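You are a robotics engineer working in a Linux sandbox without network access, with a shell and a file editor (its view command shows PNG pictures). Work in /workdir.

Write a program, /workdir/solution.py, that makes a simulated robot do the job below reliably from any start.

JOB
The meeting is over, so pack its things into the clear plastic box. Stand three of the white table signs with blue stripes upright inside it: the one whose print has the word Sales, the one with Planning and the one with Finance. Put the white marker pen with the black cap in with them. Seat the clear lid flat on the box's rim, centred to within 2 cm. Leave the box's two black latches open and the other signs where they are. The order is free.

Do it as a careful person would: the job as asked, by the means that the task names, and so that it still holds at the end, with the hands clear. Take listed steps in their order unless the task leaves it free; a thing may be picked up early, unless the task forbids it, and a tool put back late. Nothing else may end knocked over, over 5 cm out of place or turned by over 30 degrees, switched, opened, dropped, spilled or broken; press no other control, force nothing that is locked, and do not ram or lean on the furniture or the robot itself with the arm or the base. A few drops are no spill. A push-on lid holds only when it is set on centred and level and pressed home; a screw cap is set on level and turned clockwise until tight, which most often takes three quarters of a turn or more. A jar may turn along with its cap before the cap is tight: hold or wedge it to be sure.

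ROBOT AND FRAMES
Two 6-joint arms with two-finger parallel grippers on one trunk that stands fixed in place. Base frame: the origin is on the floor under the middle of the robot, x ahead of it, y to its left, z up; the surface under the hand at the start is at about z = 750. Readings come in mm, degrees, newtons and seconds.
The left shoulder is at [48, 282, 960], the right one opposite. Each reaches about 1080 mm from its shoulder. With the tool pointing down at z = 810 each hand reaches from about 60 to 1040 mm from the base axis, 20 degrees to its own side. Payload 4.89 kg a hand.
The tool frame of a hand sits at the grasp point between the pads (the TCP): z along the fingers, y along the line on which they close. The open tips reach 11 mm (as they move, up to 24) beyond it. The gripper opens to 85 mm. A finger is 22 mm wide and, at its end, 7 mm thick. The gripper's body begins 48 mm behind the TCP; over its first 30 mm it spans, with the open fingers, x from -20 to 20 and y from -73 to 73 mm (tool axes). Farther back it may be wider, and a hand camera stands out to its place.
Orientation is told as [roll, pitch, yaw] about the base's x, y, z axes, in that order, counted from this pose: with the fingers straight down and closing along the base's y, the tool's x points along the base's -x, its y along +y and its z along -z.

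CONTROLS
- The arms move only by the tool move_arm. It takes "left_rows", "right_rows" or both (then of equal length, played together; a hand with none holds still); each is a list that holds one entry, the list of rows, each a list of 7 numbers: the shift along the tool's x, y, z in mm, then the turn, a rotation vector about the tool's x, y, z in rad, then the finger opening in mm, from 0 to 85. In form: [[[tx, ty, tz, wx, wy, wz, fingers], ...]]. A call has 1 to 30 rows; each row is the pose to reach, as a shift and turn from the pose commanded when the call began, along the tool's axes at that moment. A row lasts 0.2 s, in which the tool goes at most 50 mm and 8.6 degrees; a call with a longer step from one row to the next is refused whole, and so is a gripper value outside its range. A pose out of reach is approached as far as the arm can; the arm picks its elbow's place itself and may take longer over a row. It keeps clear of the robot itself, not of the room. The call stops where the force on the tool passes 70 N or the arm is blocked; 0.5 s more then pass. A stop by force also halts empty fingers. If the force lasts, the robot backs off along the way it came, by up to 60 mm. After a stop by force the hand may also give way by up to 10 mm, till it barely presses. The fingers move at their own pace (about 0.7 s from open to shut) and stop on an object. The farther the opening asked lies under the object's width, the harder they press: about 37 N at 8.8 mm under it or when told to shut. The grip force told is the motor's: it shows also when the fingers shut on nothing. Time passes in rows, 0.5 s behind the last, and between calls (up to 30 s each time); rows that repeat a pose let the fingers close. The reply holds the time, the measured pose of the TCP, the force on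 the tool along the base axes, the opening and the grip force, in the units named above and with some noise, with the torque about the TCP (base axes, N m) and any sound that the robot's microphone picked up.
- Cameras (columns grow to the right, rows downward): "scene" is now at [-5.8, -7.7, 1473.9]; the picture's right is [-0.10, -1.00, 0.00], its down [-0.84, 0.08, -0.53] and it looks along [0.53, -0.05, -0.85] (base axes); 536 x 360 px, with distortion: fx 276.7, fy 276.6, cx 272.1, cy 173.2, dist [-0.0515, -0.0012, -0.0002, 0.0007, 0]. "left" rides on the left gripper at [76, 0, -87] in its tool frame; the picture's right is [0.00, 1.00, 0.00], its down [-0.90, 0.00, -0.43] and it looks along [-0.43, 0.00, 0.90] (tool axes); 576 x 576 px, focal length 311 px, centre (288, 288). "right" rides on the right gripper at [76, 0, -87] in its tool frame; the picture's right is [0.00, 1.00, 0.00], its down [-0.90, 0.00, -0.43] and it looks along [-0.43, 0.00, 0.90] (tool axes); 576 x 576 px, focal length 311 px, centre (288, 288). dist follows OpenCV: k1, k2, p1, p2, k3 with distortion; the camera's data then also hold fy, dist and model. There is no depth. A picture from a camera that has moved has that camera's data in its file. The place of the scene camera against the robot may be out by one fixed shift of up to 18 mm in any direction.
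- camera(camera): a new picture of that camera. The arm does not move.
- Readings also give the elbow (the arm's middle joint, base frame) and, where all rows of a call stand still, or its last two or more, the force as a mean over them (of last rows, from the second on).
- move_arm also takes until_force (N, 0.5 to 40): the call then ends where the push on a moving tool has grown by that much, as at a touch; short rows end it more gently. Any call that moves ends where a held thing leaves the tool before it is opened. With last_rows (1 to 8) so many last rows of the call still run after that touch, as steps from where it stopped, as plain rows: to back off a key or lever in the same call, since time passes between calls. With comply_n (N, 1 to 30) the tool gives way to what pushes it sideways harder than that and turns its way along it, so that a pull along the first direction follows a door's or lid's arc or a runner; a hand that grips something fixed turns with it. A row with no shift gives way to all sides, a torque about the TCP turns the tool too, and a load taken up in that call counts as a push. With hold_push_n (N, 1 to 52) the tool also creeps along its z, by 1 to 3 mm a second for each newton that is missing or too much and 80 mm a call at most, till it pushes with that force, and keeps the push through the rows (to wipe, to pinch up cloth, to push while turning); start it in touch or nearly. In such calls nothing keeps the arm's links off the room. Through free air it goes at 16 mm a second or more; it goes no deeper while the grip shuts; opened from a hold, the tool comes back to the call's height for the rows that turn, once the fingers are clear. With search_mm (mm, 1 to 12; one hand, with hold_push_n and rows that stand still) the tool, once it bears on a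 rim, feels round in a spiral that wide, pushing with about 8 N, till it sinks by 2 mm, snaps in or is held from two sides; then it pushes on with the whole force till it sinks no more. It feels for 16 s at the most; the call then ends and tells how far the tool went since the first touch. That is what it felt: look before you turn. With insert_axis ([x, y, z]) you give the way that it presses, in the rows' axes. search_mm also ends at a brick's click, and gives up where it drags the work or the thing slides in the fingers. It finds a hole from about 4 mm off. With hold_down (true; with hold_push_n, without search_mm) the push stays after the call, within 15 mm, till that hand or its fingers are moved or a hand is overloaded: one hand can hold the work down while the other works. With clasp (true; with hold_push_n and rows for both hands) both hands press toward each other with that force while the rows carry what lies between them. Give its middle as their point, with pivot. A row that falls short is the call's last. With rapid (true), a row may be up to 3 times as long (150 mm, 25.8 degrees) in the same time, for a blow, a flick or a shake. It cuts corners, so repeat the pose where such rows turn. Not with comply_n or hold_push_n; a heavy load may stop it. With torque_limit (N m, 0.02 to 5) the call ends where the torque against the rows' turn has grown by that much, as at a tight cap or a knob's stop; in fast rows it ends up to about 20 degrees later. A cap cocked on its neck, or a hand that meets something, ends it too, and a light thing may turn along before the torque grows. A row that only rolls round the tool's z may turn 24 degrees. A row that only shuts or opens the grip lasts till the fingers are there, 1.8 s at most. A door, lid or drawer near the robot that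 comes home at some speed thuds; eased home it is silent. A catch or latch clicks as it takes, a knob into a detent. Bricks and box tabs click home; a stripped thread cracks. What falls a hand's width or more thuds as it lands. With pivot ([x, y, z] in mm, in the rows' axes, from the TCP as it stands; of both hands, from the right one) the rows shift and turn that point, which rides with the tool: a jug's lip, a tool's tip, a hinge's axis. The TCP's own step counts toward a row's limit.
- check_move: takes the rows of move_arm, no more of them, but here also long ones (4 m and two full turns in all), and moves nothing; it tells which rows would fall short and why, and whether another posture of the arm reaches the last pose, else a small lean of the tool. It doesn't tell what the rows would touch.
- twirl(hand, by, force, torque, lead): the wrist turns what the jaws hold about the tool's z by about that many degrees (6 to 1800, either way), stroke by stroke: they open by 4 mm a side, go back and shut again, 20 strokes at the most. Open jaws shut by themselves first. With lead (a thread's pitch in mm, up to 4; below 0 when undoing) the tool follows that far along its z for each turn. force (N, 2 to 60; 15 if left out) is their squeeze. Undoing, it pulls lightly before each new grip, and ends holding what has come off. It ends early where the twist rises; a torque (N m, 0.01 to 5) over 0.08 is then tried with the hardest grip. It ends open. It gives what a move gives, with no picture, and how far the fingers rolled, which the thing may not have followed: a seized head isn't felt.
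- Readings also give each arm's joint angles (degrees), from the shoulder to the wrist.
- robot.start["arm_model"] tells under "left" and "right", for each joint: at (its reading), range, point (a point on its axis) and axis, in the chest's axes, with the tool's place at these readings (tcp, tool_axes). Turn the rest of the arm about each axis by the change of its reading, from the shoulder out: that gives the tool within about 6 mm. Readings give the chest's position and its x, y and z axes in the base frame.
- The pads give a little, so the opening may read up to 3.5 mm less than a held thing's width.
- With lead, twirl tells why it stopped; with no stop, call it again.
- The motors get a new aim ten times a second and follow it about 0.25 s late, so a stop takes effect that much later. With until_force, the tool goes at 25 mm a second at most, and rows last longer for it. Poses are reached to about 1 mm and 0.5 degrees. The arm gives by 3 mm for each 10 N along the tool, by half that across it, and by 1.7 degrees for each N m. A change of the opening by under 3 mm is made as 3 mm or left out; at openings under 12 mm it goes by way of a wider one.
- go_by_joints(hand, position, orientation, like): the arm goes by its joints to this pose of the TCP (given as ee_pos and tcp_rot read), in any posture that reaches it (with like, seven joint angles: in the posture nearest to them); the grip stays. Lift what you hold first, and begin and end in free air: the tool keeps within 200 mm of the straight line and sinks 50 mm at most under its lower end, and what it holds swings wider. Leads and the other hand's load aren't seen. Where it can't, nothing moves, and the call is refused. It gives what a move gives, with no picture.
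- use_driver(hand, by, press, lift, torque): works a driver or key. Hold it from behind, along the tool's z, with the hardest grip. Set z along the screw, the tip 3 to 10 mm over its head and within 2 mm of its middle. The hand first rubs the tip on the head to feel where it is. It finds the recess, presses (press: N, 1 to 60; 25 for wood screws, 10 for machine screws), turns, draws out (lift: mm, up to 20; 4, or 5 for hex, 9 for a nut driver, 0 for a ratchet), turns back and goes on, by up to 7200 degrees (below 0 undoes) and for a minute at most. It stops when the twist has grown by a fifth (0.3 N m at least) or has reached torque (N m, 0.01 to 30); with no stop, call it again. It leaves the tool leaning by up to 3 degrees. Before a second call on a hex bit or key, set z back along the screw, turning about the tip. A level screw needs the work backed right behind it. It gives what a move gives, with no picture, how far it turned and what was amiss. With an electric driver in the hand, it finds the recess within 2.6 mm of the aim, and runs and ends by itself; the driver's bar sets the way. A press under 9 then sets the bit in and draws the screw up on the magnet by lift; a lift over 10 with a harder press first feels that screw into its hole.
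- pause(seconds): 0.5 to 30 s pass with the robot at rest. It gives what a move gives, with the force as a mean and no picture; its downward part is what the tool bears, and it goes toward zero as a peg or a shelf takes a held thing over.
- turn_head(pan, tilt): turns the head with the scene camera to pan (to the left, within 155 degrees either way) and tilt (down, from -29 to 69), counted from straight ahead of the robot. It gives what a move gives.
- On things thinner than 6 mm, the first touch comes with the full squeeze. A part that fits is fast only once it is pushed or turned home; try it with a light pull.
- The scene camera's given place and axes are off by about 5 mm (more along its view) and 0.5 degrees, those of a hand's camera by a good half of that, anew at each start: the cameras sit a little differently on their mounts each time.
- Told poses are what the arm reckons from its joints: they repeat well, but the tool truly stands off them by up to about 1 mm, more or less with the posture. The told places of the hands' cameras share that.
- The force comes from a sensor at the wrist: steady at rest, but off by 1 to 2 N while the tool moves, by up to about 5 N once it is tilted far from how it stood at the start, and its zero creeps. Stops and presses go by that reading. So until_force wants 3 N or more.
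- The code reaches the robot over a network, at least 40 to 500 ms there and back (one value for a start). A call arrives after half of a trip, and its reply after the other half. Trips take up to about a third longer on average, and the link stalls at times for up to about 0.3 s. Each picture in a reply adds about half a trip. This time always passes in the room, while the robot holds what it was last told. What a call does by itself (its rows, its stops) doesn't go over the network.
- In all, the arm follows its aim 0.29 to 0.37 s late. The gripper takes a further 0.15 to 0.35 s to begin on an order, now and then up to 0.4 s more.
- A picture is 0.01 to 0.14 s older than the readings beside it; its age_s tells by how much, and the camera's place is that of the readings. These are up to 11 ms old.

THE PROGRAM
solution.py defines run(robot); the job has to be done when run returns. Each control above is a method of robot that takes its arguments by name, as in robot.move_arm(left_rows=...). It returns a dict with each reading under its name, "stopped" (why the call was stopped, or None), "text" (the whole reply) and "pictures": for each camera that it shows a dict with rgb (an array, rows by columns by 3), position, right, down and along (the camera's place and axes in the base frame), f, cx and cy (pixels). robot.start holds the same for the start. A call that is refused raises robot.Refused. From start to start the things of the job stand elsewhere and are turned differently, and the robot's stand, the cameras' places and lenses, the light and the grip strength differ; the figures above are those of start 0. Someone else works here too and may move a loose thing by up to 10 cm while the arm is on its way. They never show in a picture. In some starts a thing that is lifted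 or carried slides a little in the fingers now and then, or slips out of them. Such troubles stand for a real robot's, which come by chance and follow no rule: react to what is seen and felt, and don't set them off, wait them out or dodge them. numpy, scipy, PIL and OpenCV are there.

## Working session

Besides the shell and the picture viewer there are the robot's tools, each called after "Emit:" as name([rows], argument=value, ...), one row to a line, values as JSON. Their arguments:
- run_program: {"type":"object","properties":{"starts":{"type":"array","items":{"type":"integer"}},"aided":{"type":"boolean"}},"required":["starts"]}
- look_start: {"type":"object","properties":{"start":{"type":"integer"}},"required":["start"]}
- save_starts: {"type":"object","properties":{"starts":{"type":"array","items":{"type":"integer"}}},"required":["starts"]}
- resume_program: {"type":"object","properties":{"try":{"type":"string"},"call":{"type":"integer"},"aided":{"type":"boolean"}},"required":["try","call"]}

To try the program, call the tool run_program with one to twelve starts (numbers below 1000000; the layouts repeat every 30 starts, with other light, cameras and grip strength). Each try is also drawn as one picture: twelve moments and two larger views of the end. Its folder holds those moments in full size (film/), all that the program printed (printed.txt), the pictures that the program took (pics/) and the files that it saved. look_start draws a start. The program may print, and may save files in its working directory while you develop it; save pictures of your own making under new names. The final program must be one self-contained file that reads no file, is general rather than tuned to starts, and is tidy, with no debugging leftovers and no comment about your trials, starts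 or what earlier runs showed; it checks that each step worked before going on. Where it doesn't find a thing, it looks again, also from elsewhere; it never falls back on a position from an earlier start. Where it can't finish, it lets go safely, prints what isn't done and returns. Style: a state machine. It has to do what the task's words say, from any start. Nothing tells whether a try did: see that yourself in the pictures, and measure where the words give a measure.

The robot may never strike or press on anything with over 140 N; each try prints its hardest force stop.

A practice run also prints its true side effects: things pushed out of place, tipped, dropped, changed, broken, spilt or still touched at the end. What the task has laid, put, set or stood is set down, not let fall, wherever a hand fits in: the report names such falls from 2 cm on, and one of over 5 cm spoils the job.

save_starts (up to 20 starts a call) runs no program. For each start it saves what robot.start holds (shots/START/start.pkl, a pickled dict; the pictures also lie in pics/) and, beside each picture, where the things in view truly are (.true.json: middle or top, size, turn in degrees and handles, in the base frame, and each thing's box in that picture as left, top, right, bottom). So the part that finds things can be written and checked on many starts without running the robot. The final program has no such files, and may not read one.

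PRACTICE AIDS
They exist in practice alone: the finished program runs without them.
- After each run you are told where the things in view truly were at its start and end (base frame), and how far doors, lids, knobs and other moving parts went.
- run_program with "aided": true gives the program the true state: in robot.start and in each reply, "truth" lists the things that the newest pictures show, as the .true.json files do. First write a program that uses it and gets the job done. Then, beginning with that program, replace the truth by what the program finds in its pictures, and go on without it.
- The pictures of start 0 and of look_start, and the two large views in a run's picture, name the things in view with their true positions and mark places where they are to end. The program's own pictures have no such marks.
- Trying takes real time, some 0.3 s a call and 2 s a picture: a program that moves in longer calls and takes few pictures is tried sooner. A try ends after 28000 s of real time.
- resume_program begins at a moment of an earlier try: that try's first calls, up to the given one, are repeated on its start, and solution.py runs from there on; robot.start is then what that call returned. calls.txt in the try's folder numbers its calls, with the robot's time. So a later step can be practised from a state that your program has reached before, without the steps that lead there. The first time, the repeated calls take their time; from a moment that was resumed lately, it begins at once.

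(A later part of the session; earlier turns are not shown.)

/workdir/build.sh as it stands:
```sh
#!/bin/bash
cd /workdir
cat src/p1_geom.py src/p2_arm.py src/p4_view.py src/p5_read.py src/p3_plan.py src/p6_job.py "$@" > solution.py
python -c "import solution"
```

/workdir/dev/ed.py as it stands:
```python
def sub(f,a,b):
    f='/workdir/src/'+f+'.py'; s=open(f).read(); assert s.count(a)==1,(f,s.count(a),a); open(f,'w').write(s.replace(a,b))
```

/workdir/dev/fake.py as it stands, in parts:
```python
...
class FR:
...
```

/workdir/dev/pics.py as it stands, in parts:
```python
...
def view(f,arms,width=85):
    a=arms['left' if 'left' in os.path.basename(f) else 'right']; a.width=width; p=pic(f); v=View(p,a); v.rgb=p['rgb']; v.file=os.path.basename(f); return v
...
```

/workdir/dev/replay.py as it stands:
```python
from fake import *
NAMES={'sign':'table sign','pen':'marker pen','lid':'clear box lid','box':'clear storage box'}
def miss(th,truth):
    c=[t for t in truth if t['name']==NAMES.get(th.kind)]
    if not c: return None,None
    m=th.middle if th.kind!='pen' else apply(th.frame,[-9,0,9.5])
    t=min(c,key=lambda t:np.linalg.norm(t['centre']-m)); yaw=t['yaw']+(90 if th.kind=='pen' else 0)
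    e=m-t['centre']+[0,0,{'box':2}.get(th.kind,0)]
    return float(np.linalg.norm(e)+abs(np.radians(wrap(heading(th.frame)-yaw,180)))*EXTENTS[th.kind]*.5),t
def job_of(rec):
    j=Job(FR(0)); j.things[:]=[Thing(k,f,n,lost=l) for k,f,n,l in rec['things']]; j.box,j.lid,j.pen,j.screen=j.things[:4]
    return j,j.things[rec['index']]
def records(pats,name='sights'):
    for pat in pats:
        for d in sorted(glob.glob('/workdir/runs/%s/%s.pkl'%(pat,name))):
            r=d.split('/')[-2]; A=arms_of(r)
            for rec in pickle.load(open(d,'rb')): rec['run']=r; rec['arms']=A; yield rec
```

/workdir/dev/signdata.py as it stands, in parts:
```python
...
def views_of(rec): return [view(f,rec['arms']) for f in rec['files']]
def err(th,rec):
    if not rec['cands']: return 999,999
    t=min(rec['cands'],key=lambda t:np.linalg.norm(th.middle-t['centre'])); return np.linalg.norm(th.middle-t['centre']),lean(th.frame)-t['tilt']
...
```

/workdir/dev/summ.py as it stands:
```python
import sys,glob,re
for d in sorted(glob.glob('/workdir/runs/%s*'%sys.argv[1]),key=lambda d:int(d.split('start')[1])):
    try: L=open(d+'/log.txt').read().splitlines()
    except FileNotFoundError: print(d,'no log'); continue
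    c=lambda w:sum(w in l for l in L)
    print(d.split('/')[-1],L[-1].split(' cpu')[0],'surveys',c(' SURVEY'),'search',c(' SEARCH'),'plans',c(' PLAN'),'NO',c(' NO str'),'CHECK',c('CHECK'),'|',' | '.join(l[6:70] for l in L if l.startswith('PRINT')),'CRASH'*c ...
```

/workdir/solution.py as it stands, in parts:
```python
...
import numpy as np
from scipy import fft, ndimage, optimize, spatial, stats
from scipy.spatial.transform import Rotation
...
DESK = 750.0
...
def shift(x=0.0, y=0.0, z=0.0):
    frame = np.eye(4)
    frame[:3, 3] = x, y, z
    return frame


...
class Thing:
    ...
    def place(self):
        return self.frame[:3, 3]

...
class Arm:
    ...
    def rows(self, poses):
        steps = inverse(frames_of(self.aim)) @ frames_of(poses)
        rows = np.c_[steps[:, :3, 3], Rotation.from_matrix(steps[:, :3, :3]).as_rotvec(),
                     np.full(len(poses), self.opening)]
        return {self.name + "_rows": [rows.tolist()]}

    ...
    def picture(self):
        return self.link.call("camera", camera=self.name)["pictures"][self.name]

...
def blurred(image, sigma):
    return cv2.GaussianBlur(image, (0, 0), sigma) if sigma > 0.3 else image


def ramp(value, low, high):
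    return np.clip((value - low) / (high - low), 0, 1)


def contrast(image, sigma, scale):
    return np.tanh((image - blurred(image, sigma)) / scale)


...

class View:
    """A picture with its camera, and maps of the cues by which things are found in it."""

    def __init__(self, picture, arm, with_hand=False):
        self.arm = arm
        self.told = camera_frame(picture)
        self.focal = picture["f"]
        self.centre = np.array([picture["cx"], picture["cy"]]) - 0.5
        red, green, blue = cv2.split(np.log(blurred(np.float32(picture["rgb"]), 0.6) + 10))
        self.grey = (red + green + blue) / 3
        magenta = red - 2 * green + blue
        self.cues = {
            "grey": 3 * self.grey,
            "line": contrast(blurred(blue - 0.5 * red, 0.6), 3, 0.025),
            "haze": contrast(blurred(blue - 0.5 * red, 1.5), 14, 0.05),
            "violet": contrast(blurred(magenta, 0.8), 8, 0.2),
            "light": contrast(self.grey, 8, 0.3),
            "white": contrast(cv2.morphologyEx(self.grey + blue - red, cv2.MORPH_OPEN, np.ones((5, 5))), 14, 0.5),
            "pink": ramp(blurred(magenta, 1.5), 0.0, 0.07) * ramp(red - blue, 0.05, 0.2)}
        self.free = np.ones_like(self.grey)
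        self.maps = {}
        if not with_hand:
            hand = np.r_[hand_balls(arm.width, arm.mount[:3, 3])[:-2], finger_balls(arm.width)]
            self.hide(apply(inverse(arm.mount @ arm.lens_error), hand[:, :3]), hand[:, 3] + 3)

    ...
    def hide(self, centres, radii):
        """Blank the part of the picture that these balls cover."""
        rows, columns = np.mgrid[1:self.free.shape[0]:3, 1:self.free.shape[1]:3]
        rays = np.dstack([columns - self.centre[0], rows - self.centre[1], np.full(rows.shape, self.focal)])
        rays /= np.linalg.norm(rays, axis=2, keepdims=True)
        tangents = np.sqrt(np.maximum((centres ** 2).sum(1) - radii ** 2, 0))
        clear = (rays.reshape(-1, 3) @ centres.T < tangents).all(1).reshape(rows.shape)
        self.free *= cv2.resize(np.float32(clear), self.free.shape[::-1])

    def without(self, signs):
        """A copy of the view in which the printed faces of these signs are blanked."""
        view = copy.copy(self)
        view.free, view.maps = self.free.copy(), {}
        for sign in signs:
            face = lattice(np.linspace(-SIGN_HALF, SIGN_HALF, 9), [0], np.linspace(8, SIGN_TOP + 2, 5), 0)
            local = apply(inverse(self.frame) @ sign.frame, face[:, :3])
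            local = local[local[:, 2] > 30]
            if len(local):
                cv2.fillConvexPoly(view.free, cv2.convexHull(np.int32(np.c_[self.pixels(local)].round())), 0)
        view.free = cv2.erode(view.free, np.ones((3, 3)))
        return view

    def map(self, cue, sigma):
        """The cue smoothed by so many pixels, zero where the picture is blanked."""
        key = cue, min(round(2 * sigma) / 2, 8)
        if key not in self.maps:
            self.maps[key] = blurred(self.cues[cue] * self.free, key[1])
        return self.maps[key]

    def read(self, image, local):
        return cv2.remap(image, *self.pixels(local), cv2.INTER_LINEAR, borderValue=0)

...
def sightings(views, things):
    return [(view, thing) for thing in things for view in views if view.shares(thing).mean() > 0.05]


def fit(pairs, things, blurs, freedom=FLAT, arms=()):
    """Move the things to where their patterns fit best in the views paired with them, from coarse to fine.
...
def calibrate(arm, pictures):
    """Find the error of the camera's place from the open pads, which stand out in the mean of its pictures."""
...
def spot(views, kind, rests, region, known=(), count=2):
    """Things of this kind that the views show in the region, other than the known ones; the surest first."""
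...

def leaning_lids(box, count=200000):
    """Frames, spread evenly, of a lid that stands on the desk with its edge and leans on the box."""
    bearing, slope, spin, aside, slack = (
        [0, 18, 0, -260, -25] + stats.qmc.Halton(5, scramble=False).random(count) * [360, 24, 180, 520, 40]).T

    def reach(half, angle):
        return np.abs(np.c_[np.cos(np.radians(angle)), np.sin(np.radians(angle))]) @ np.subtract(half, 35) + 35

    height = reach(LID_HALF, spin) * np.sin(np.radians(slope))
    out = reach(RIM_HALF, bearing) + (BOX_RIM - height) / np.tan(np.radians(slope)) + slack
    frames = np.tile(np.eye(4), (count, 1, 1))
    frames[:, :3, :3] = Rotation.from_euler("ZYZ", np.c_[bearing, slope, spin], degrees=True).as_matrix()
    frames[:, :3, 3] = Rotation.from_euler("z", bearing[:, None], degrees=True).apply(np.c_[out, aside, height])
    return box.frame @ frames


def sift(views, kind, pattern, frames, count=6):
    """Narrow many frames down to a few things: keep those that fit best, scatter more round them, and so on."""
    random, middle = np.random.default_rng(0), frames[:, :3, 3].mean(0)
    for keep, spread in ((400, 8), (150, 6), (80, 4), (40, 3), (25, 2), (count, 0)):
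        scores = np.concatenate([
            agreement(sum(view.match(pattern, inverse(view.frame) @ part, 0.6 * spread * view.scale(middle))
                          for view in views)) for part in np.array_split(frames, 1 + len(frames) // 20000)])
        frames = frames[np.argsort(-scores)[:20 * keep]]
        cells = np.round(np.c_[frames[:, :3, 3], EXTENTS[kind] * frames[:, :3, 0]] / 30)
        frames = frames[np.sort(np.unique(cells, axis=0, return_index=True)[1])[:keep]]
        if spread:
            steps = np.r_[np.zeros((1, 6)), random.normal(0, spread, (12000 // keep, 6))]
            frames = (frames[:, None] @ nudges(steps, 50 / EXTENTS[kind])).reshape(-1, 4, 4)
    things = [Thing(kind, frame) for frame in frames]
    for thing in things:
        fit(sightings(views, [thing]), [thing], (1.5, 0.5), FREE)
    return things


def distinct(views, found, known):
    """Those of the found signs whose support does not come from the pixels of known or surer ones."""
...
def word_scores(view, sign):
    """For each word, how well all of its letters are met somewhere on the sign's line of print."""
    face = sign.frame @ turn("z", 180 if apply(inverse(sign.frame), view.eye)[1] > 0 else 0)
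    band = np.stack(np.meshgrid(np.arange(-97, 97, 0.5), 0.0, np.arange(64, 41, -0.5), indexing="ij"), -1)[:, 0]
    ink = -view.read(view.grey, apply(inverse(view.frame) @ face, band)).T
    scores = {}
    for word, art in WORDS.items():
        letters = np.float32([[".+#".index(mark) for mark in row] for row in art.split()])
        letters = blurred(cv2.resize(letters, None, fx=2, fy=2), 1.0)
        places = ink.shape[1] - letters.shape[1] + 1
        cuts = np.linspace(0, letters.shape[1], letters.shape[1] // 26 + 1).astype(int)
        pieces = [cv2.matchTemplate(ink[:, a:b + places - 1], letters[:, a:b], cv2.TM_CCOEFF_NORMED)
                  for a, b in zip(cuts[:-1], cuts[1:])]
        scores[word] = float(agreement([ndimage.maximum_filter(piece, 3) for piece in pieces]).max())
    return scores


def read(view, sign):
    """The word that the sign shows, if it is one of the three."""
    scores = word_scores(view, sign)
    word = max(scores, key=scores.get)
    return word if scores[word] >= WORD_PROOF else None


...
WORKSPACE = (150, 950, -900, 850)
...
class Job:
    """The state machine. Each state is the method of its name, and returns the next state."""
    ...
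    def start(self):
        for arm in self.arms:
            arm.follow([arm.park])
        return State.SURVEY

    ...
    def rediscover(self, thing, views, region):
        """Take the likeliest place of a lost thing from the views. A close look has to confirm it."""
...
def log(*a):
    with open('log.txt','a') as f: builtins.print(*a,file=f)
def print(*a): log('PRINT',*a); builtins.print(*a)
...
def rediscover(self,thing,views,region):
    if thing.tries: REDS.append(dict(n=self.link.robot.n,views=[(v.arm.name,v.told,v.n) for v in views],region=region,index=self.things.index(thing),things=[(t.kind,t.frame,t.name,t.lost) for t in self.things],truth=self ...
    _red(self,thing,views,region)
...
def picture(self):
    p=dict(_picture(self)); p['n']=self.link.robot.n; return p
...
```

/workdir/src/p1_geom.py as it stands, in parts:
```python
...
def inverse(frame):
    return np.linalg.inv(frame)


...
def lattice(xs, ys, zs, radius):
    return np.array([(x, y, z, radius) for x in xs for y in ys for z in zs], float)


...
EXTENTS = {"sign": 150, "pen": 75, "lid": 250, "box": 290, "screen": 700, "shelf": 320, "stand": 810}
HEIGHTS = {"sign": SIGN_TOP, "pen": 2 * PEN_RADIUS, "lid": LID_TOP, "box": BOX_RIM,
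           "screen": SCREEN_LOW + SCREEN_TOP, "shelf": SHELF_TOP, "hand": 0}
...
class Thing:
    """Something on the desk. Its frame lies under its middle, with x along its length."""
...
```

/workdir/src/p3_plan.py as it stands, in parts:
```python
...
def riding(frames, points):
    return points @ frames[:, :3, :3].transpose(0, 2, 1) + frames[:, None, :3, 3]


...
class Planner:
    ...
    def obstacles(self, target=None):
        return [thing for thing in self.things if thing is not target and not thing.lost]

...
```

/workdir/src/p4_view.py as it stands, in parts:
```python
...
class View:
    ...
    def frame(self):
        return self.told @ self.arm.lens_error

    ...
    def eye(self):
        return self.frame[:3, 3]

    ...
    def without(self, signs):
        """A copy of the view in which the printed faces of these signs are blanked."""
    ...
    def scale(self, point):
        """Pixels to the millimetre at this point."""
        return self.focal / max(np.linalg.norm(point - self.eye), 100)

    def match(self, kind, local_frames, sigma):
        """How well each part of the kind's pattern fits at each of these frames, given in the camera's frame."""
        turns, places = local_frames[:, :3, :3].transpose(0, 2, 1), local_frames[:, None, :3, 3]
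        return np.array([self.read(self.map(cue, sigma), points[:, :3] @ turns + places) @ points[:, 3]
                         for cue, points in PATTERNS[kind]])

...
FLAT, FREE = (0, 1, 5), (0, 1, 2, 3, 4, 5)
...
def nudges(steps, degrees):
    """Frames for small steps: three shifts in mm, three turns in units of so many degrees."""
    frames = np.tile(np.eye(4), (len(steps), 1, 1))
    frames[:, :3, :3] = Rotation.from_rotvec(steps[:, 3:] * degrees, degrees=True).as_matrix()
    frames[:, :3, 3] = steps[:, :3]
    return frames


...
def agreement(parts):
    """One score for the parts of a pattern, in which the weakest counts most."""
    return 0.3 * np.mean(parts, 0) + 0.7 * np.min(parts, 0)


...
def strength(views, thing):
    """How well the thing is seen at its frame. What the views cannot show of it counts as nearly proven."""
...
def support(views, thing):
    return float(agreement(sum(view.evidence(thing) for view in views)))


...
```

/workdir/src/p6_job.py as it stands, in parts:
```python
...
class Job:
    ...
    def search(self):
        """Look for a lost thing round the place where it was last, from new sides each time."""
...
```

```bash
cd /workdir && cat dev/pics.py && cat > /tmp/mem1.py <<'EOF'
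import resource,tracemalloc
def rss(): return resource.getrusage(resource.RUSAGE_SELF).ru_maxrss//1024
from replay import *
import solution as S
print('import',rss())
j=Job(FR(1)); run='035_start31'
fs=sorted(glob.glob('runs/%s/pics/0[0-9][0-9]_*.png'%run))
fs=[f for f in fs if '/000_' not in f]
def load(f):
    d=json.load(open(f[:-4]+'.json')); d['rgb']=cv2.imread(f)[:,:,::-1].copy(); return d
P={a.name:[load(f) for f in fs if a.name in f] for a in j.arms}
def stage(n,f):
    tracemalloc.start(); t=time.process_time(); r=f(); c,p=tracemalloc.get_traced_memory(); tracemalloc.stop(); print('%-10s kept %4d peak %4d  maxrss %d  %.1fs'%(n,c>>20,p>>20,rss(),time.process_time()-t)); return r
pads=stage('calib',lambda:[calibrate(a,P[a.name]) for a in j.arms])
views=stage('views',lambda:[View(p,a) for a in j.arms for p in P[a.name]])
stage('screen',lambda:spot(views, "screen", [shift(z=DESK)], (650, 1050, -200, 250))[0])
for t in (j.box,j.lid,j.pen): stage(t.kind,lambda:j.rediscover(t,views,WORKSPACE))
f=stage('signs',lambda:spot(views, "sign", [shift(z=DESK)], WORKSPACE, [], 9))
stage('distinct',lambda:distinct(views,f,[]))
stage('leaning',lambda:sift(views[:3], "lid", "outline", leaning_lids(j.box)))
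print([sorted(v.maps) for v in views][0])
EOF
./py /tmp/mem1.py
```

```text
import sys,glob,json,pickle,re,os,numpy as np,cv2
sys.path.insert(0,'/workdir/dev')
from data import code
G=code('p1_geom','p2_arm','p4_view','p5_read','p3_plan','p6_job'); globals().update({k:v for k,v in G.items() if not k.startswith('__')})
class FA:
    def __init__(s,name,mount,steps,error): s.name=name; s.mount=mount; s.lens_error=error; s.width=85.; s.lens_steps=steps
def folder(r): return '/workdir/runs/'+r if os.path.isdir('/workdir/runs/'+r) else sorted(glob.glob('/workdir/runs/%s*'%r))[-1]
def arms_of(r): return {k:FA(k,*v) for k,v in pickle.load(open(folder(r)+'/lens.pkl','rb')).items()}
def files(r): return [f for f in sorted(glob.glob(folder(r)+'/pics/*.png')) if not os.path.basename(f).startswith('000')]
def pic(f):
    j=json.load(open(f[:-3]+'json')); j['rgb']=cv2.imread(f)[...,::-1].copy(); return j
def view(f,arms,width=85):
    a=arms['left' if 'left' in os.path.basename(f) else 'right']; a.width=width; p=pic(f); v=View(p,a); v.rgb=p['rgb']; v.file=os.path.basename(f); return v
def fr(F): return '(%.0f %.0f %.0f h%.0f l%.1f)'%(*F[:3,3],heading(F),lean(F))
def draw(v,things,out=None,scale=1):
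    im=cv2.resize(v.rgb[...,::-1],None,fx=scale,fy=scale).copy()
    for t in things:
        for cue,p in PATTERNS[t.kind]:
            p=p[p[:,3]>0]
            c,r=v.pixels(apply(inverse(v.frame)@t.frame,p[:,:3]))
            for x,y in zip(c,r): cv2.circle(im,(int((x+.5)*scale),int((y+.5)*scale)),1,(0,255,0),-1)
    if out: cv2.imwrite(out,im)
    return im
np.set_printoptions(precision=2,suppress=True,linewidth=200)
def at_call(r,n):
    """picture file taken at call n"""
    calls=[l.split() for l in open(folder(r)+'/calls.txt') if l[0].isdigit()]
    cams=[int(c[0]) for c in calls if c[-1]=='camera']
    return files(r)[cams.index(n)]
import 121
calib      kept   30 peak   54  maxrss 203  0.8s
views      kept  113 peak  151  maxrss 323  1.6s
screen     kept   81 peak   81  maxrss 374  2.3s
box        kept    0 peak   63  maxrss 440  2.8s
lid        kept    0 peak   60  maxrss 440  4.8s
pen        kept    0 peak   59  maxrss 440  3.8s
signs      kept  139 peak  139  maxrss 514  19.5s
distinct   kept    0 peak   51  maxrss 566  0.4s
leaning    kept   30 peak   59  maxrss 583  8.6s
[('haze', 0.0), ('haze', 0.5), ('haze', 1.0), ('haze', 1.5), ('haze', 2.0), ('haze', 2.5), ('light', 0.0), ('light', 0.5), ('light', 1.0), ('light', 1.5), ('light', 2.0), ('light', 2.5), ('line', 0.5), ('line', 1.0), ('line', 1.5), ('pink', 0.0), ('pink', 0.5), ('pink', 1.0), ('pink', 1.5), ('pink', 2.0), ('pink', 2.5), ('pink', 3.0), ('violet', 0.0), ('violet', 0.5), ('violet', 1.0), ('violet', 1.5), ('violet', 2.0), ('violet', 2.5)]
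```

```bash
cd /workdir && cat > /tmp/e3.py <<'EOF'
from ed import sub
V='p4_view'
sub(V,'''class View:
    """A picture with its camera, and maps of the cues by which things are found in it."""
''','''# The cues by which things are found, from the logarithms of red, green and blue.
CUES = {
    "grey": lambda r, g, b: r + g + b,
    "line": lambda r, g, b: contrast(blurred(b - 0.5 * r, 0.6), 3, 0.025),
    "haze": lambda r, g, b: contrast(blurred(b - 0.5 * r, 1.5), 14, 0.05),
    "violet": lambda r, g, b: contrast(blurred(r - 2 * g + b, 0.8), 8, 0.2),
    "light": lambda r, g, b: contrast((r + g + b) / 3, 8, 0.3),
    "white": lambda r, g, b: contrast(
        cv2.morphologyEx((4 * b + g - 2 * r) / 3, cv2.MORPH_OPEN, np.ones((5, 5))), 14, 0.5),
    "pink": lambda r, g, b: ramp(blurred(r - 2 * g + b, 1.5), 0.0, 0.07) * ramp(r - b, 0.05, 0.2)}


@functools.lru_cache(56)
def cue_map(view, cue, sigma):
    return blurred(cue_map(view, cue, 0), sigma) if sigma else view.cue(cue) * view.free


class View:
    """A picture with its camera, and the part of it that is free to be used."""
''')
sub(V,'''        red, green, blue = cv2.split(np.log(blurred(np.float32(picture["rgb"]), 0.6) + 10))
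        self.grey = (red + green + blue) / 3
        magenta = red - 2 * green + blue
        self.cues = {
            "grey": 3 * self.grey,
            "line": contrast(blurred(blue - 0.5 * red, 0.6), 3, 0.025),
            "haze": contrast(blurred(blue - 0.5 * red, 1.5), 14, 0.05),
            "violet": contrast(blurred(magenta, 0.8), 8, 0.2),
            "light": contrast(self.grey, 8, 0.3),
            "white": contrast(cv2.morphologyEx(self.grey + blue - red, cv2.MORPH_OPEN, np.ones((5, 5))), 14, 0.5),
            "pink": ramp(blurred(magenta, 1.5), 0.0, 0.07) * ramp(red - blue, 0.05, 0.2)}
        self.free = np.ones_like(self.grey)
        self.maps = {}
''','''        self.rgb = picture["rgb"]
        self.free = np.ones(self.rgb.shape[:2], np.float32)
''')
sub(V,'''        view.free, view.maps = self.free.copy(), {}
''','''        view.free = self.free.copy()
''')
sub(V,'''    def map(self, cue, sigma):
        """The cue smoothed by so many pixels, zero where the picture is blanked."""
        key = cue, min(round(2 * sigma) / 2, 8)
        if key not in self.maps:
            self.maps[key] = blurred(self.cues[cue] * self.free, key[1])
        return self.maps[key]
''','''    def cue(self, name):
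        return CUES[name](*cv2.split(np.log(blurred(np.float32(self.rgb), 0.6) + 10)))

    def map(self, cue, sigma):
        """The cue smoothed by so many pixels, zero where the picture is blanked."""
        return cue_map(self, cue, min(round(2 * sigma) / 2, 8))
''')
sub(V,'''        clear = (rays.reshape(-1, 3) @ centres.T < tangents).all(1).reshape(rows.shape)
''','''        clear = [(row @ centres.T < tangents).all(1) for row in rays]
''')
sub('p5_read','view.read(view.grey,','view.read(view.cue("grey"),')
sub(V,'''    bearing, slope, spin, aside, slack = (
        [0, 18, 0, -260, -25] + stats.qmc.Halton(5, scramble=False).random(count) * [360, 24, 180, 520, 40]).T
''','''    bearing, slope, spin, aside, slack = spread(count, (0, 360), (18, 42), (0, 180), (-260, 260), (-25, 15))
''')
sub(V,'''def leaning_lids(''','''def spread(count, *ranges):
    """For each range so many values, that together fill the ranges evenly."""
    steps = np.sqrt([2, 3, 5, 7, 11, 13])
    return [low + (high - low) * (np.arange(count) * step % 1) for (low, high), step in zip(ranges, steps)]


def leaning_lids(''')
sub(V,'''    for keep, spread in ((400, 8)''','''    for keep, scatter in ((400, 8)''')
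sub(V,'''0.6 * spread * view''','''0.6 * scatter * view''')
sub(V,'''len(frames) // 20000)''','''len(frames) // 3000)''')
sub(V,'''        if spread:
            steps = np.r_[np.zeros((1, 6)), random.normal(0, spread, (12000 // keep, 6))]''','''        if scatter:
            steps = np.r_[np.zeros((1, 6)), random.normal(0, scatter, (12000 // keep, 6))]''')
sub('p1_geom','optimize, spatial, stats','optimize, spatial')
EOF
./py /tmp/e3.py && ./build.sh && cat > /tmp/mem1.py <<'EOF'
import resource,tracemalloc,sys,glob,json,pickle,time
def rss(): return resource.getrusage(resource.RUSAGE_SELF).ru_maxrss//1024
sys.path.insert(0,'/workdir')
from solution import *
print('import',rss())
class FR:
    class Refused(Exception): pass
    def __init__(s,n): s.start=pickle.load(open(f'/workdir/shots/{n%30}/start.pkl','rb'))
j=Job(FR(1)); run='035_start31'
fs=sorted(glob.glob('runs/%s/pics/0[0-9][0-9]_*.png'%run))
fs=[f for f in fs if '/000_' not in f]
def load(f):
    d=json.load(open(f[:-4]+'.json')); d['rgb']=cv2.imread(f)[:,:,::-1].copy(); return d
P={a.name:[load(f) for f in fs if a.name in f] for a in j.arms}
def stage(n,f):
    t=time.process_time(); r=f(); print('%-10s maxrss %d  %.1fs'%(n,rss(),time.process_time()-t),cue_map.cache_info()); return r
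pads=stage('calib',lambda:[calibrate(a,P[a.name]) for a in j.arms])
views=stage('views',lambda:[View(p,a) for a in j.arms for p in P[a.name]])
stage('screen',lambda:spot(views, "screen", [shift(z=DESK)], (650, 1050, -200, 250))[0])
for t in (j.box,j.lid,j.pen): stage(t.kind,lambda:j.rediscover(t,views,WORKSPACE))
f=stage('signs',lambda:spot(views, "sign", [shift(z=DESK)], WORKSPACE, [], 9))
s=stage('distinct',lambda:distinct(views,f,[]))
plain=[j.box,j.lid]+s
stage('joint',lambda:fit(sightings(views, plain) + pads, plain, (1.5, 0), arms=j.arms))
stage('leaning',lambda:sift(views[:3], "lid", "outline", leaning_lids(j.box)))
print([t.place.round() for t in plain])
EOF
python /tmp/mem1.py; grep -h SURVEY runs/035_start3[02]/log.txt | cut -c1-60
```

```text
import 93
calib      maxrss 166  0.6s CacheInfo(hits=133, misses=8, maxsize=56, currsize=8)
views      maxrss 166  0.2s CacheInfo(hits=133, misses=8, maxsize=56, currsize=8)
screen     maxrss 232  1.2s CacheInfo(hits=1083, misses=73, maxsize=56, currsize=56)
box        maxrss 259  2.6s CacheInfo(hits=2795, misses=113, maxsize=56, currsize=56)
lid        maxrss 277  3.4s CacheInfo(hits=5499, misses=151, maxsize=56, currsize=56)
pen        maxrss 288  2.0s CacheInfo(hits=14571, misses=188, maxsize=56, currsize=56)
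signs      maxrss 289  11.6s CacheInfo(hits=57066, misses=609, maxsize=56, currsize=56)
distinct   maxrss 289  2.0s CacheInfo(hits=57386, misses=769, maxsize=56, currsize=56)
joint      maxrss 289  8.6s CacheInfo(hits=60282, misses=2163, maxsize=56, currsize=56)
leaning    maxrss 320  4.9s CacheInfo(hits=62901, misses=2186, maxsize=56, currsize=56)
[array([608., 218., 750.]), array([ 523., -382.,  750.]), array([ 800., -301.,  750.]), array([304., 143., 750.]), array([ 447., -672.,  750.]), array([650., 650., 750.])]
#0-2 t6 cpu0.0 START  ->SURVEY
#2-34 t49 cpu30.7 SURVEY box(664 264 750 h87 l0.0) lid(530 -
#0-2 t7 cpu0.0 START  ->SURVEY
#2-34 t56 cpu29.6 SURVEY box(609 238 750 h91 l0.0) lid(515 -
```

```bash
cd /workdir && ./py dev/summ.py 035; ./py dev/odd.py '035_start*' | cut -c1-170 | head -120
```

```text
035_start29 #237-239 t485 surveys 1 search 1 plans 6 NO 1 CHECK 0 | Setback: the Sales slipped out of the fingers | All is packed and the lid is seated. 
035_start30 #204-206 t474 surveys 1 search 0 plans 5 NO 1 CHECK 0 | All is packed and the lid is seated. 
035_start31 #0-2 t7 surveys 0 search 0 plans 0 NO 0 CHECK 0 |  
035_start32 #205-207 t505 surveys 1 search 0 plans 5 NO 1 CHECK 0 | All is packed and the lid is seated. 
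035_start33 #205-207 t448 surveys 1 search 0 plans 5 NO 1 CHECK 0 | All is packed and the lid is seated. 
035_start34 #283-285 t612 surveys 1 search 2 plans 8 NO 1 CHECK 8 | Setback: the pen slipped out of the fingers | Setback: the Finance slipped out of the fingers | All is packed and the lid is seated. 
035_start35 #300-302 t724 surveys 1 search 2 plans 8 NO 1 CHECK 0 | Setback: the Planning slipped out of the fingers | Setback: the Finance slipped out of the fingers | All is packed and the lid is seated. 
035_start36 #227-229 t482 surveys 1 search 1 plans 6 NO 0 CHECK 0 | Setback: the Sales slipped out of the fingers | All is packed and the lid is seated. 
035_start37 #262-264 t650 surveys 1 search 2 plans 7 NO 0 CHECK 0 | Setback: the Sales slipped out of the fingers | Setback: the lid slipped out of the fingers | All is packed and the lid is seated. 
035_start38 #203-205 t529 surveys 1 search 0 plans 5 NO 1 CHECK 0 | All is packed and the lid is seated. 
035_start39 #0-2 t7 surveys 0 search 0 plans 0 NO 0 CHECK 0 |  
035_start40 #0-2 t6 surveys 0 search 0 plans 0 NO 0 CHECK 0 |  
== 035_start29
#91 move_arm [798.0, -253.0, 1016.3] w 0.0 F [1.0, 0.3, -0.6] stopped in row 11 (right hand): the held thing left the tool; the comm
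PRINT Setback: the Sales slipped out of the fingers
#93-103 t210 SEARCH Sales (801 -237 750 h116 l0.0) doubt=1 lost=0 done=0 err [0.9, -0.2, -0.5] yaw+0.1 truetilt 0
sight #217 box NO str 0.23 share 0.65 moved 0.0
sight #234 box ok str 0.50 share 1.00 moved 7.7  (613 170 750 h90 l0.0)
== 035_start30
sight #184 box NO str 0.35 share 0.65 moved 0.0
sight #201 box ok str 0.51 share 1.00 moved 8.4  (658 264 750 h86 l0.0)
== 035_start31
== 035_start32
sight #89 Sales NO str 0.30 share 0.58 moved 0.0 leg 0.25 [0.82 0.48 0.49]
sight #202 box ok str 0.49 share 1.00 moved 9.7  (601 237 750 h91 l0.0)
== 035_start33
sight #184 box NO str 0.33 share 0.64 moved 0.0
sight #199 box ok str 0.62 share 0.99 moved 8.5  (587 250 750 h93 l0.0)
== 035_start34
#65 move_arm [467.6, 438.2, 912.2] w 0.0 F [0.9, 0.7, 0.9] stopped in row 9 (left hand): the held thing left the tool; the comman
PRINT Setback: the pen slipped out of the fingers
#67-76 t166 SEARCH pen (462 412 750 h3 l0.0) doubt=1 lost=0 done=0 err [-3.5, 1.7, -0.5] yaw+1.6 truetilt 90
#173 move_arm [257.5, 203.4, 1026.4] w 0.0 F [-0.1, 0.5, -0.3] stopped in row 13 (left hand): the held thing left the tool; the comma {'heard': 'thud'}
PRINT Setback: the Finance slipped out of the fingers
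#175-184 t405 SEARCH Finance (275 191 774 h98 l103.0) doubt=1 lost=0 done=0 err [0.4, 1.8, -1.7] yaw+0.1 truetilt 103
#190-193 t420 INSPECT Finance (275 190 774 h98 l103.0) doubt=0 lost=0 done=0 err [0.7, 0.6, -1.7] yaw+0.2 truetilt 103
#193-193 t420 PLAN Finance ('left', [293.0, 132.0, 808.0, 13.0, -0.0, 98.0], 'foot', 'DESK', '(389 453 750 h-150 l0.0)', 4) ->APPROACH
CHECK left hand would fall short: row 9, 10 (row 9: the arm would meet the robot's body; short by 64.0 mm and 13.0 degrees; no clear posture reaches the last pose from he
CHECK left hand would fall short: row 10 (row 10: the arm would meet the robot's body; short by 24.0 mm and 0.0 degrees; no clear posture reaches the last pose from here;
CHECK left hand would fall short: row 10 (row 10: the arm would meet the robot's body; short by 24.0 mm and 0.0 degrees; no clear posture reaches the last pose from here;
CHECK left hand would fall short: row 10 (row 10: the arm would meet the robot's body; short by 24.0 mm and 0.0 degrees; no clear posture reaches the last pose from here;
CHECK left hand would fall short: row 10 (row 10: the arm would meet the robot's body; short by 24.0 mm and 0.0 degrees; no clear posture reaches the last pose from here;
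CHECK left hand would fall short: row 10 (row 10: the arm would meet the robot's body; short by 24.0 mm and 0.0 degrees; no clear posture reaches the last pose from here;
CHECK left hand would fall short: row 12 (row 12: the arm would meet the robot's body; short by 23.0 mm and 0.0 degrees; no clear posture reaches the last pose from here;
CHECK left hand would fall short: row 12 (row 12: the arm would meet the robot's body; short by 23.0 mm and 0.0 degrees; no clear posture reaches the last pose from here;
sight #221 Finance ok str 0.60 share 1.00 moved 12.6 leg 0.69 [0.67 0.63 0.96] (436 454 750 h-156 l0.0)
sight #265 box NO str 0.32 share 0.67 moved 0.0
sight #280 box ok str 0.63 share 0.96 moved 12.0  (526 161 750 h108 l0.0)
== 035_start35
#123 move_arm [506.3, -402.5, 1026.4] w 0.0 F [0.0, 0.1, 0.6] stopped in row 9 (right hand): the held thing left the tool; the comma {'heard': 'thud'}
PRINT Setback: the Planning slipped out of the fingers
#125-134 t333 SEARCH Planning (509 -495 774 h-4 l103.0) doubt=1 lost=0 done=0 err [-1.1, 0.2, -1.7] yaw+0.0 truetilt 103
#137-140 t346 INSPECT Planning (510 -495 774 h-4 l103.0) doubt=0 lost=0 done=0 err [-0.2, 0.1, -1.7] yaw+0.3 truetilt 103
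#140-140 t346 PLAN Planning ('right', [510.0, -505.0, 808.0, 13.0, -0.0, -4.0], 'foot', 'DESK', '(541 -581 750 h150 l0.0)', 2) ->APPROACH
sight #159 Planning ok str 0.67 share 1.00 moved 8.8 leg 0.67 [0.71 0.95 0.62] (543 -575 750 h149 l0.0)
#171 move_arm [260.5, 168.5, 948.7] w 0.0 F [-0.2, 0.4, 0.1] stopped in row 7 (left hand): the held thing left the tool; the comman
PRINT Setback: the Finance slipped out of the fingers
#173-182 t458 SEARCH Finance (261 169 750 h109 l0.0) doubt=1 lost=0 done=0 err [-0.1, -1.3, -0.5] yaw-0.1 truetilt 0
sight #280 box NO str 0.22 share 0.64 moved 0.0
== 035_start36
#92 move_arm [732.9, -367.1, 999.0] w 0.0 F [0.5, 0.6, -0.3] stopped in row 12 (right hand): the held thing left the tool; the comm
PRINT Setback: the Sales slipped out of the fingers
#94-103 t213 SEARCH Sales (751 -340 750 h73 l0.0) doubt=1 lost=0 done=0 err [-1.3, 0.5, -0.5] yaw-0.5 truetilt 0
sight #224 box ok str 0.51 share 0.95 moved 10.6  (618 132 750 h83 l0.0)
== 035_start37
#2-34 t56 SURVEY box(618 121 91 ) lid(478 -295 8 ) pen(567 429 -1 ) screen(885 -29 90 ) ?(817 -141 96 ) ?(700 599 104 ) ?(603 -711 67 ) ?(400 1 73 ) ?(699 853 112 )
sight #39  ok str 0.72 share 1.00 moved 74.3 leg 0.67 [0.57 0.59 0.6 ] (671 921 750 h114 l0.0)
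#94 move_arm [764.8, -183.8, 945.4] w 0.0 F [0.1, -0.7, -1.0] stopped in row 10 (right hand): the held thing left the tool; the comm
PRINT Setback: the Sales slipped out of the fingers
#96-105 t239 SEARCH Sales (770 -181 750 h95 l0.0) doubt=1 lost=0 done=0 err [-1.2, 0.2, -0.5] yaw+0.1 truetilt 0
#210 move_arm [447.7, 58.3, 961.5] w 0.0 F [2.0, -1.7, -0.2] stopped in row 14 (right hand): the held thing left the tool; the comm
PRINT Setback: the lid slipped out of the fingers
#212-223 t546 SEARCH lid (566 -228 834 h63 l21.8) doubt=1 lost=0 done=0 err [-2.4, 0.1, 1.8] yaw+0.4 truetilt 21
#226-231 t569 INSPECT lid (566 -229 834 h63 l21.8) doubt=0 lost=0 done=0 err [-1.9, -1.1, 1.8] yaw+0.4 truetilt 21
sight #259 box ok str 0.47 share 1.00 moved 10.3  (609 122 750 h90 l0.0)
== 035_start38
sight #183 box NO str 0.35 share 0.66 moved 0.0
sight #198 box ok str 0.68 share 0.93 moved 9.5  (639 194 750 h113 l0.0)
== 035_start39
== 035_start40
```

```bash
cd /workdir && cat > /tmp/slips.py <<'EOF'
import glob,re
for d in sorted(glob.glob('runs/0[23]*_start*')):
    try: L=open(d+'/log.txt').read().splitlines()
    except FileNotFoundError: continue
    if any('DROP' in l for l in L): continue
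    for i,l in enumerate(L):
        if 'slipped out' in l and l.startswith('PRINT'):
            st=next((m for m in L[i:i+3] if '-> setback' in m),'')
            pos=next((re.search(r'\[[^\]]*\]',m)[0] for m in L[i::-1] if 'move_arm' in m),'')
            plan=next((m for m in L[i::-1] if ' PLAN ' in m),'')
            g=re.search(r'\[[^\]]*\]',plan); nxt=next((m for m in L[i:] if ' SEARCH ' in m or ' INSPECT ' in m),'')
            print(d[5:],l.split()[3],st.split()[2] if st else '',[round(x) for x in eval(g[0])[:3]] if g else '',[round(x) for x in eval(pos)],re.search(r'\(.*?\)',nxt)[0] if nxt else '',nxt.split('truetilt')[-1][:5] if 'truetilt' in nxt else '')
EOF
python /tmp/slips.py
```

```text
020_start10 lid  [408, -40, 776] [380, -62, 890] (402 -227 750 h8 l0.0)  0 
020_start10 lid  [382, -87, 776] [426, 219, 997] (594 208 895 h89 l1.1)  1 
021_start16 Sales  [714, -365, 842] [714, -365, 938] (719 -365 750 h85 l0.0)  0 
021_start16 Planning  [430, -608, 842] [431, -608, 1027] (427 -606 750 h134 l0.0)  0 
021_start16 lid  [390, -128, 776] [419, -11, 990] (543 -222 750 h13 l0.0)  0 
021_start16 lid  [574, -359, 776] [478, -16, 996] (516 -223 750 h10 l0.0)  0 
021_start18 pen  [567, 430, 775] [567, 429, 947] (554 429 750 h-0 l0.0)  90 
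021_start18 lid  [528, -427, 776] [510, -238, 991] (371 -260 965 h99 l0.1)  173 
021_start21 pen  [477, 486, 782] [477, 486, 847] (515 471 750 h-3 l0.0)  90 
021_start21 pen  [474, 476, 780] [474, 476, 949] (422 462 750 h-9 l0.0)  90 
021_start22 pen  [518, 481, 775] [518, 481, 948] (513 474 750 h0 l0.0)  90 
021_start22 Sales  [742, -245, 842] [740, -244, 1016] (696 -237 777 h-101 l94.0)  94 
021_start22 Sales  [640, -640, 842] [640, -639, 956] (640 -638 750 h1 l0.0)  0 
021_start22 lid  [438, -265, 776] [510, 141, 959] (653 120 882 h81 l0.1)  0 
027_start16 Planning  [431, -609, 842] [427, -607, 946] (429 -610 750 h134 l0.0)  0 
027_start18 Finance  [364, 234, 842] [363, 233, 977] (383 238 750 h97 l0.0)  0 
027_start24 Sales  [827, -166, 852] [794, -166, 1036] (792 -166 750 h91 l0.0)  0 
027_start25 Planning  [433, -697, 842] [434, -698, 946] (433 -699 750 h38 l0.0)  0 
027_start25 lid  [409, -272, 777] [433, 119, 936] (586 122 889 h91 l2.9)  3 
027_start25 lid  [445, 120, 924] [445, 120, 977] (546 110 750 h91 l0.0)  0 
027_start26 Planning  [429, -573, 842] [430, -573, 958] (440 -542 770 h156 l90.6)  94 
027_start28 lid  [441, -181, 777] [440, -180, 854] (461 -325 750 h8 l0.0)  0 
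027_start28 lid  [441, -183, 777] [441, -183, 909] (461 -321 750 h8 l0.0)  0 
035_start29 Sales  [799, -253, 842] [798, -253, 1016] (801 -237 750 h116 l0.0)  0 
035_start34 pen  [468, 438, 781] [468, 438, 912] (462 412 750 h3 l0.0)  90 
035_start34 Finance  [260, 202, 842] [258, 203, 1026] (275 191 774 h98 l103.0)  103 
035_start35 Planning  [523, -559, 842] [506, -402, 1026] (509 -495 774 h-4 l103.0)  103 
035_start35 Finance  [260, 170, 842] [260, 168, 949] (261 169 750 h109 l0.0)  0 
035_start36 Sales  [765, -366, 852] [733, -367, 999] (751 -340 750 h73 l0.0)  0 
035_start37 Sales  [817, -140, 852] [765, -184, 945] (770 -181 750 h95 l0.0)  0 
035_start37 lid  [458, -154, 777] [448, 58, 962] (566 -228 834 h63 l21.8)  21 
```

```bash
cd /workdir && cat > /tmp/t20.py <<'EOF'
from signdata import *
import sys
C=pickle.load(open('/tmp/signcases.pkl','rb'))
def tumbled_signs(views, region, count=100000, top=3000):
    grid=np.float32(np.mgrid[region[0]:region[1]:5, region[2]:region[3]:5, DESK+3:DESK+230:5].reshape(3,-1,46).transpose(1,2,0))
    violet=np.sort([view.read(view.map("violet",1.5),(grid-np.float32(view.eye))@np.float32(view.frame[:3,:3])) for view in views],0)
    score=violet[-2:-1].sum(0)+0.5*violet[:-2].clip(0).sum(0)
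    points=grid.reshape(-1,3)[np.argsort(-score.ravel())[:top]]
    random=np.random.default_rng(0)
    a,b=points[random.integers(len(points),size=(2,8*count))]
    length=np.linalg.norm(b-a,axis=1)
    k=np.flatnonzero((length>90)&(length<195))[:count]
    a,b,length=a[k],b[k],length[k]
    x=(b-a)/length[:,None]
    y=np.cross(x,random.normal(size=x.shape)); y/=np.linalg.norm(y,axis=1,keepdims=True)
    z=np.cross(x,y)
    place=(a+b)/2+x*(random.uniform(-.5,.5,len(x))*(200-length))[:,None]-z*random.choice([14,96.5],len(x))[:,None]
    frames=np.tile(np.eye(4),(len(x),1,1)); frames[:,:3]=np.stack([x,y,z,place],2)
    return frames[riding(frames,lattice([-100,100],[0],[0,107],0)[:,:3])[...,2].min(1)>DESK-8]
def sift2(views, kind, pattern, frames, count=6):
    random, middle = np.random.default_rng(0), frames[:, :3, 3].mean(0)
    centre=shift(z=HEIGHTS[kind]/2)
    for keep, scatter in ((400, 8), (150, 6), (80, 4), (40, 3), (25, 2), (count, 0)):
        scores = np.concatenate([
            agreement(sum(view.match(pattern, inverse(view.frame) @ part, BL * scatter * view.scale(middle))
                          for view in views)) for part in np.array_split(frames, 1 + len(frames) // 3000)])
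        frames = frames[np.argsort(-scores)[:20 * keep]]
        cells = np.round(np.c_[frames[:, :3, 3], EXTENTS[kind] * frames[:, :3, 0], HEIGHTS[kind]*frames[:,:3,2]] / 30)
        frames = frames[np.sort(np.unique(cells, axis=0, return_index=True)[1])[:keep]]
        if scatter:
            steps = np.r_[np.zeros((1, 6)), random.normal(0, JIT*scatter, (12000 // keep, 6))]
            frames = (frames[:, None] @ centre@ nudges(steps, 50 / EXTENTS[kind]*TS)@inverse(centre)).reshape(-1, 4, 4)
    things = [Thing(kind, frame) for frame in frames]
    for thing in things:
        fit(sightings(views, [thing]), [thing], (1.5, 0.5), FREE)
    return things
BL,JIT,TS=0.6,1,1.5
if __name__=='__main__':
  for i,c in enumerate(C):
    j,th=job_of(c); V=views_of(c); known=[o for o in j.planner.obstacles(th) if o.kind=='sign']; V=[v.without(known) for v in V]
    t=time.process_time(); F=tumbled_signs(V,c['region']); t1=time.process_time(); T=sift2(V,'sign','sign',F)
    T.sort(key=lambda t:-support(V,t))
    print(i,len(V),len(F),'%.1f %.1f'%(t1-t,time.process_time()-t1),[x['tilt'] for x in c['cands']][:2],' | '.join('sup %.2f str %.2f e %.0f %.0f'%(support(V,t),strength(V,t),*err(t,c)) for t in T[:3]),flush=True)
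EOF
./py /tmp/t20.py
```

```text
0 3 83917 0.4 7.5 [55] sup 0.90 str 0.81 e 2 1 | sup 0.90 str 0.81 e 2 1 | sup 0.90 str 0.81 e 2 1
1 3 45260 0.4 5.0 [103, 55] sup 2.00 str 0.74 e 5 -3 | sup 2.00 str 0.74 e 5 -3 | sup 2.00 str 0.74 e 4 -2
2 3 82363 0.3 8.0 [55] sup 0.85 str 0.68 e 2 0 | sup 0.85 str 0.68 e 2 0 | sup 0.85 str 0.68 e 2 0
3 6 79879 0.5 11.2 [55] sup 2.30 str 0.69 e 2 0 | sup 2.30 str 0.69 e 2 0
4 3 92078 0.4 8.2 [0] sup 0.51 str 0.20 e 265 1 | sup 0.47 str 0.20 e 286 103 | sup 0.47 str 0.20 e 286 103
5 3 57244 0.3 6.1 [103] sup 0.63 str 0.22 e 277 -13 | sup 0.63 str 0.22 e 279 -13 | sup 0.62 str 0.21 e 277 -13
6 3 74987 0.4 7.4 [103] sup 0.76 str 0.68 e 316 -102 | sup 0.76 str 0.68 e 316 -102 | sup 0.75 str 0.68 e 316 -102
7 3 57709 0.3 6.2 [103] sup 1.90 str 0.63 e 258 2 | sup 1.90 str 0.63 e 258 1 | sup 1.90 str 0.63 e 258 1
8 3 96526 0.4 7.0 [0] sup 0.41 str 0.28 e 1 2 | sup 0.41 str 0.28 e 1 2 | sup 0.41 str 0.28 e 1 2
9 6 95543 0.3 14.2 [0] sup 1.03 str 0.23 e 1 0 | sup 1.02 str 0.23 e 1 0 | sup 1.02 str 0.23 e 1 0
10 3 88652 0.3 7.4 [0] sup 0.68 str 0.23 e 26 60 | sup 0.68 str 0.23 e 26 61 | sup 0.67 str 0.24 e 54 48
11 3 77928 0.3 7.3 [90, 0] sup 0.97 str 0.54 e 1 1 | sup 0.97 str 0.54 e 1 1 | sup 0.97 str 0.54 e 1 1
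12 3 64029 0.3 6.0 [0, 90] sup 1.89 str 0.74 e 1 -0 | sup 1.88 str 0.74 e 1 -0 | sup 1.88 str 0.74 e 1 -0
13 3 93840 0.4 7.7 [90] sup 0.74 str 0.46 e 4 -0 | sup 0.74 str 0.46 e 4 -0 | sup 0.74 str 0.46 e 4 -0
14 3 59123 0.4 5.4 [105] sup 1.64 str 0.77 e 4 -2 | sup 1.64 str 0.77 e 4 -2 | sup 1.64 str 0.77 e 4 -2
15 3 81105 0.3 8.9 [81] sup 1.33 str 0.67 e 3 -5 | sup 1.33 str 0.67 e 3 -5 | sup 1.33 str 0.67 e 3 -5
16 3 44807 0.3 5.5 [110, 81] sup 1.41 str 0.47 e 3 -39 | sup 1.40 str 0.47 e 3 -39 | sup 1.40 str 0.47 e 3 -39
17 3 69595 0.3 7.4 [81] sup 1.38 str 0.69 e 5 -1 | sup 1.38 str 0.69 e 5 -1 | sup 1.38 str 0.69 e 5 -1
18 6 56725 0.4 12.0 [81] sup 2.93 str 0.58 e 5 20 | sup 2.92 str 0.58 e 5 20 | sup 2.92 str 0.58 e 5 20
19 3 74864 0.3 6.8 [96] sup 1.93 str 0.66 e 3 0 | sup 1.93 str 0.66 e 3 0
20 3 43814 0.6 5.9 [94] sup 1.02 str 0.61 e 2 -7 | sup 1.02 str 0.61 e 2 -7 | sup 1.02 str 0.61 e 2 -7
21 3 83629 0.3 7.4 [96] sup 1.29 str 0.68 e 2 0 | sup 1.29 str 0.68 e 2 0 | sup 1.29 str 0.68 e 2 0
22 3 77231 0.3 7.3 [0] sup 1.07 str 0.68 e 1 1 | sup 1.07 str 0.68 e 1 1 | sup 1.07 str 0.68 e 1 1
23 3 61429 0.3 6.4 [0] sup 1.01 str 0.77 e 0 1 | sup 1.01 str 0.77 e 0 1 | sup 1.01 str 0.77 e 0 1
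24 3 75580 0.4 6.8 [0] sup 0.87 str 0.67 e 1 0 | sup 0.87 str 0.67 e 1 0
25 3 57741 0.3 6.6 [100] sup 1.32 str 0.92 e 1 -3 | sup 1.31 str 0.92 e 1 -3 | sup 1.31 str 0.92 e 1 -3
```

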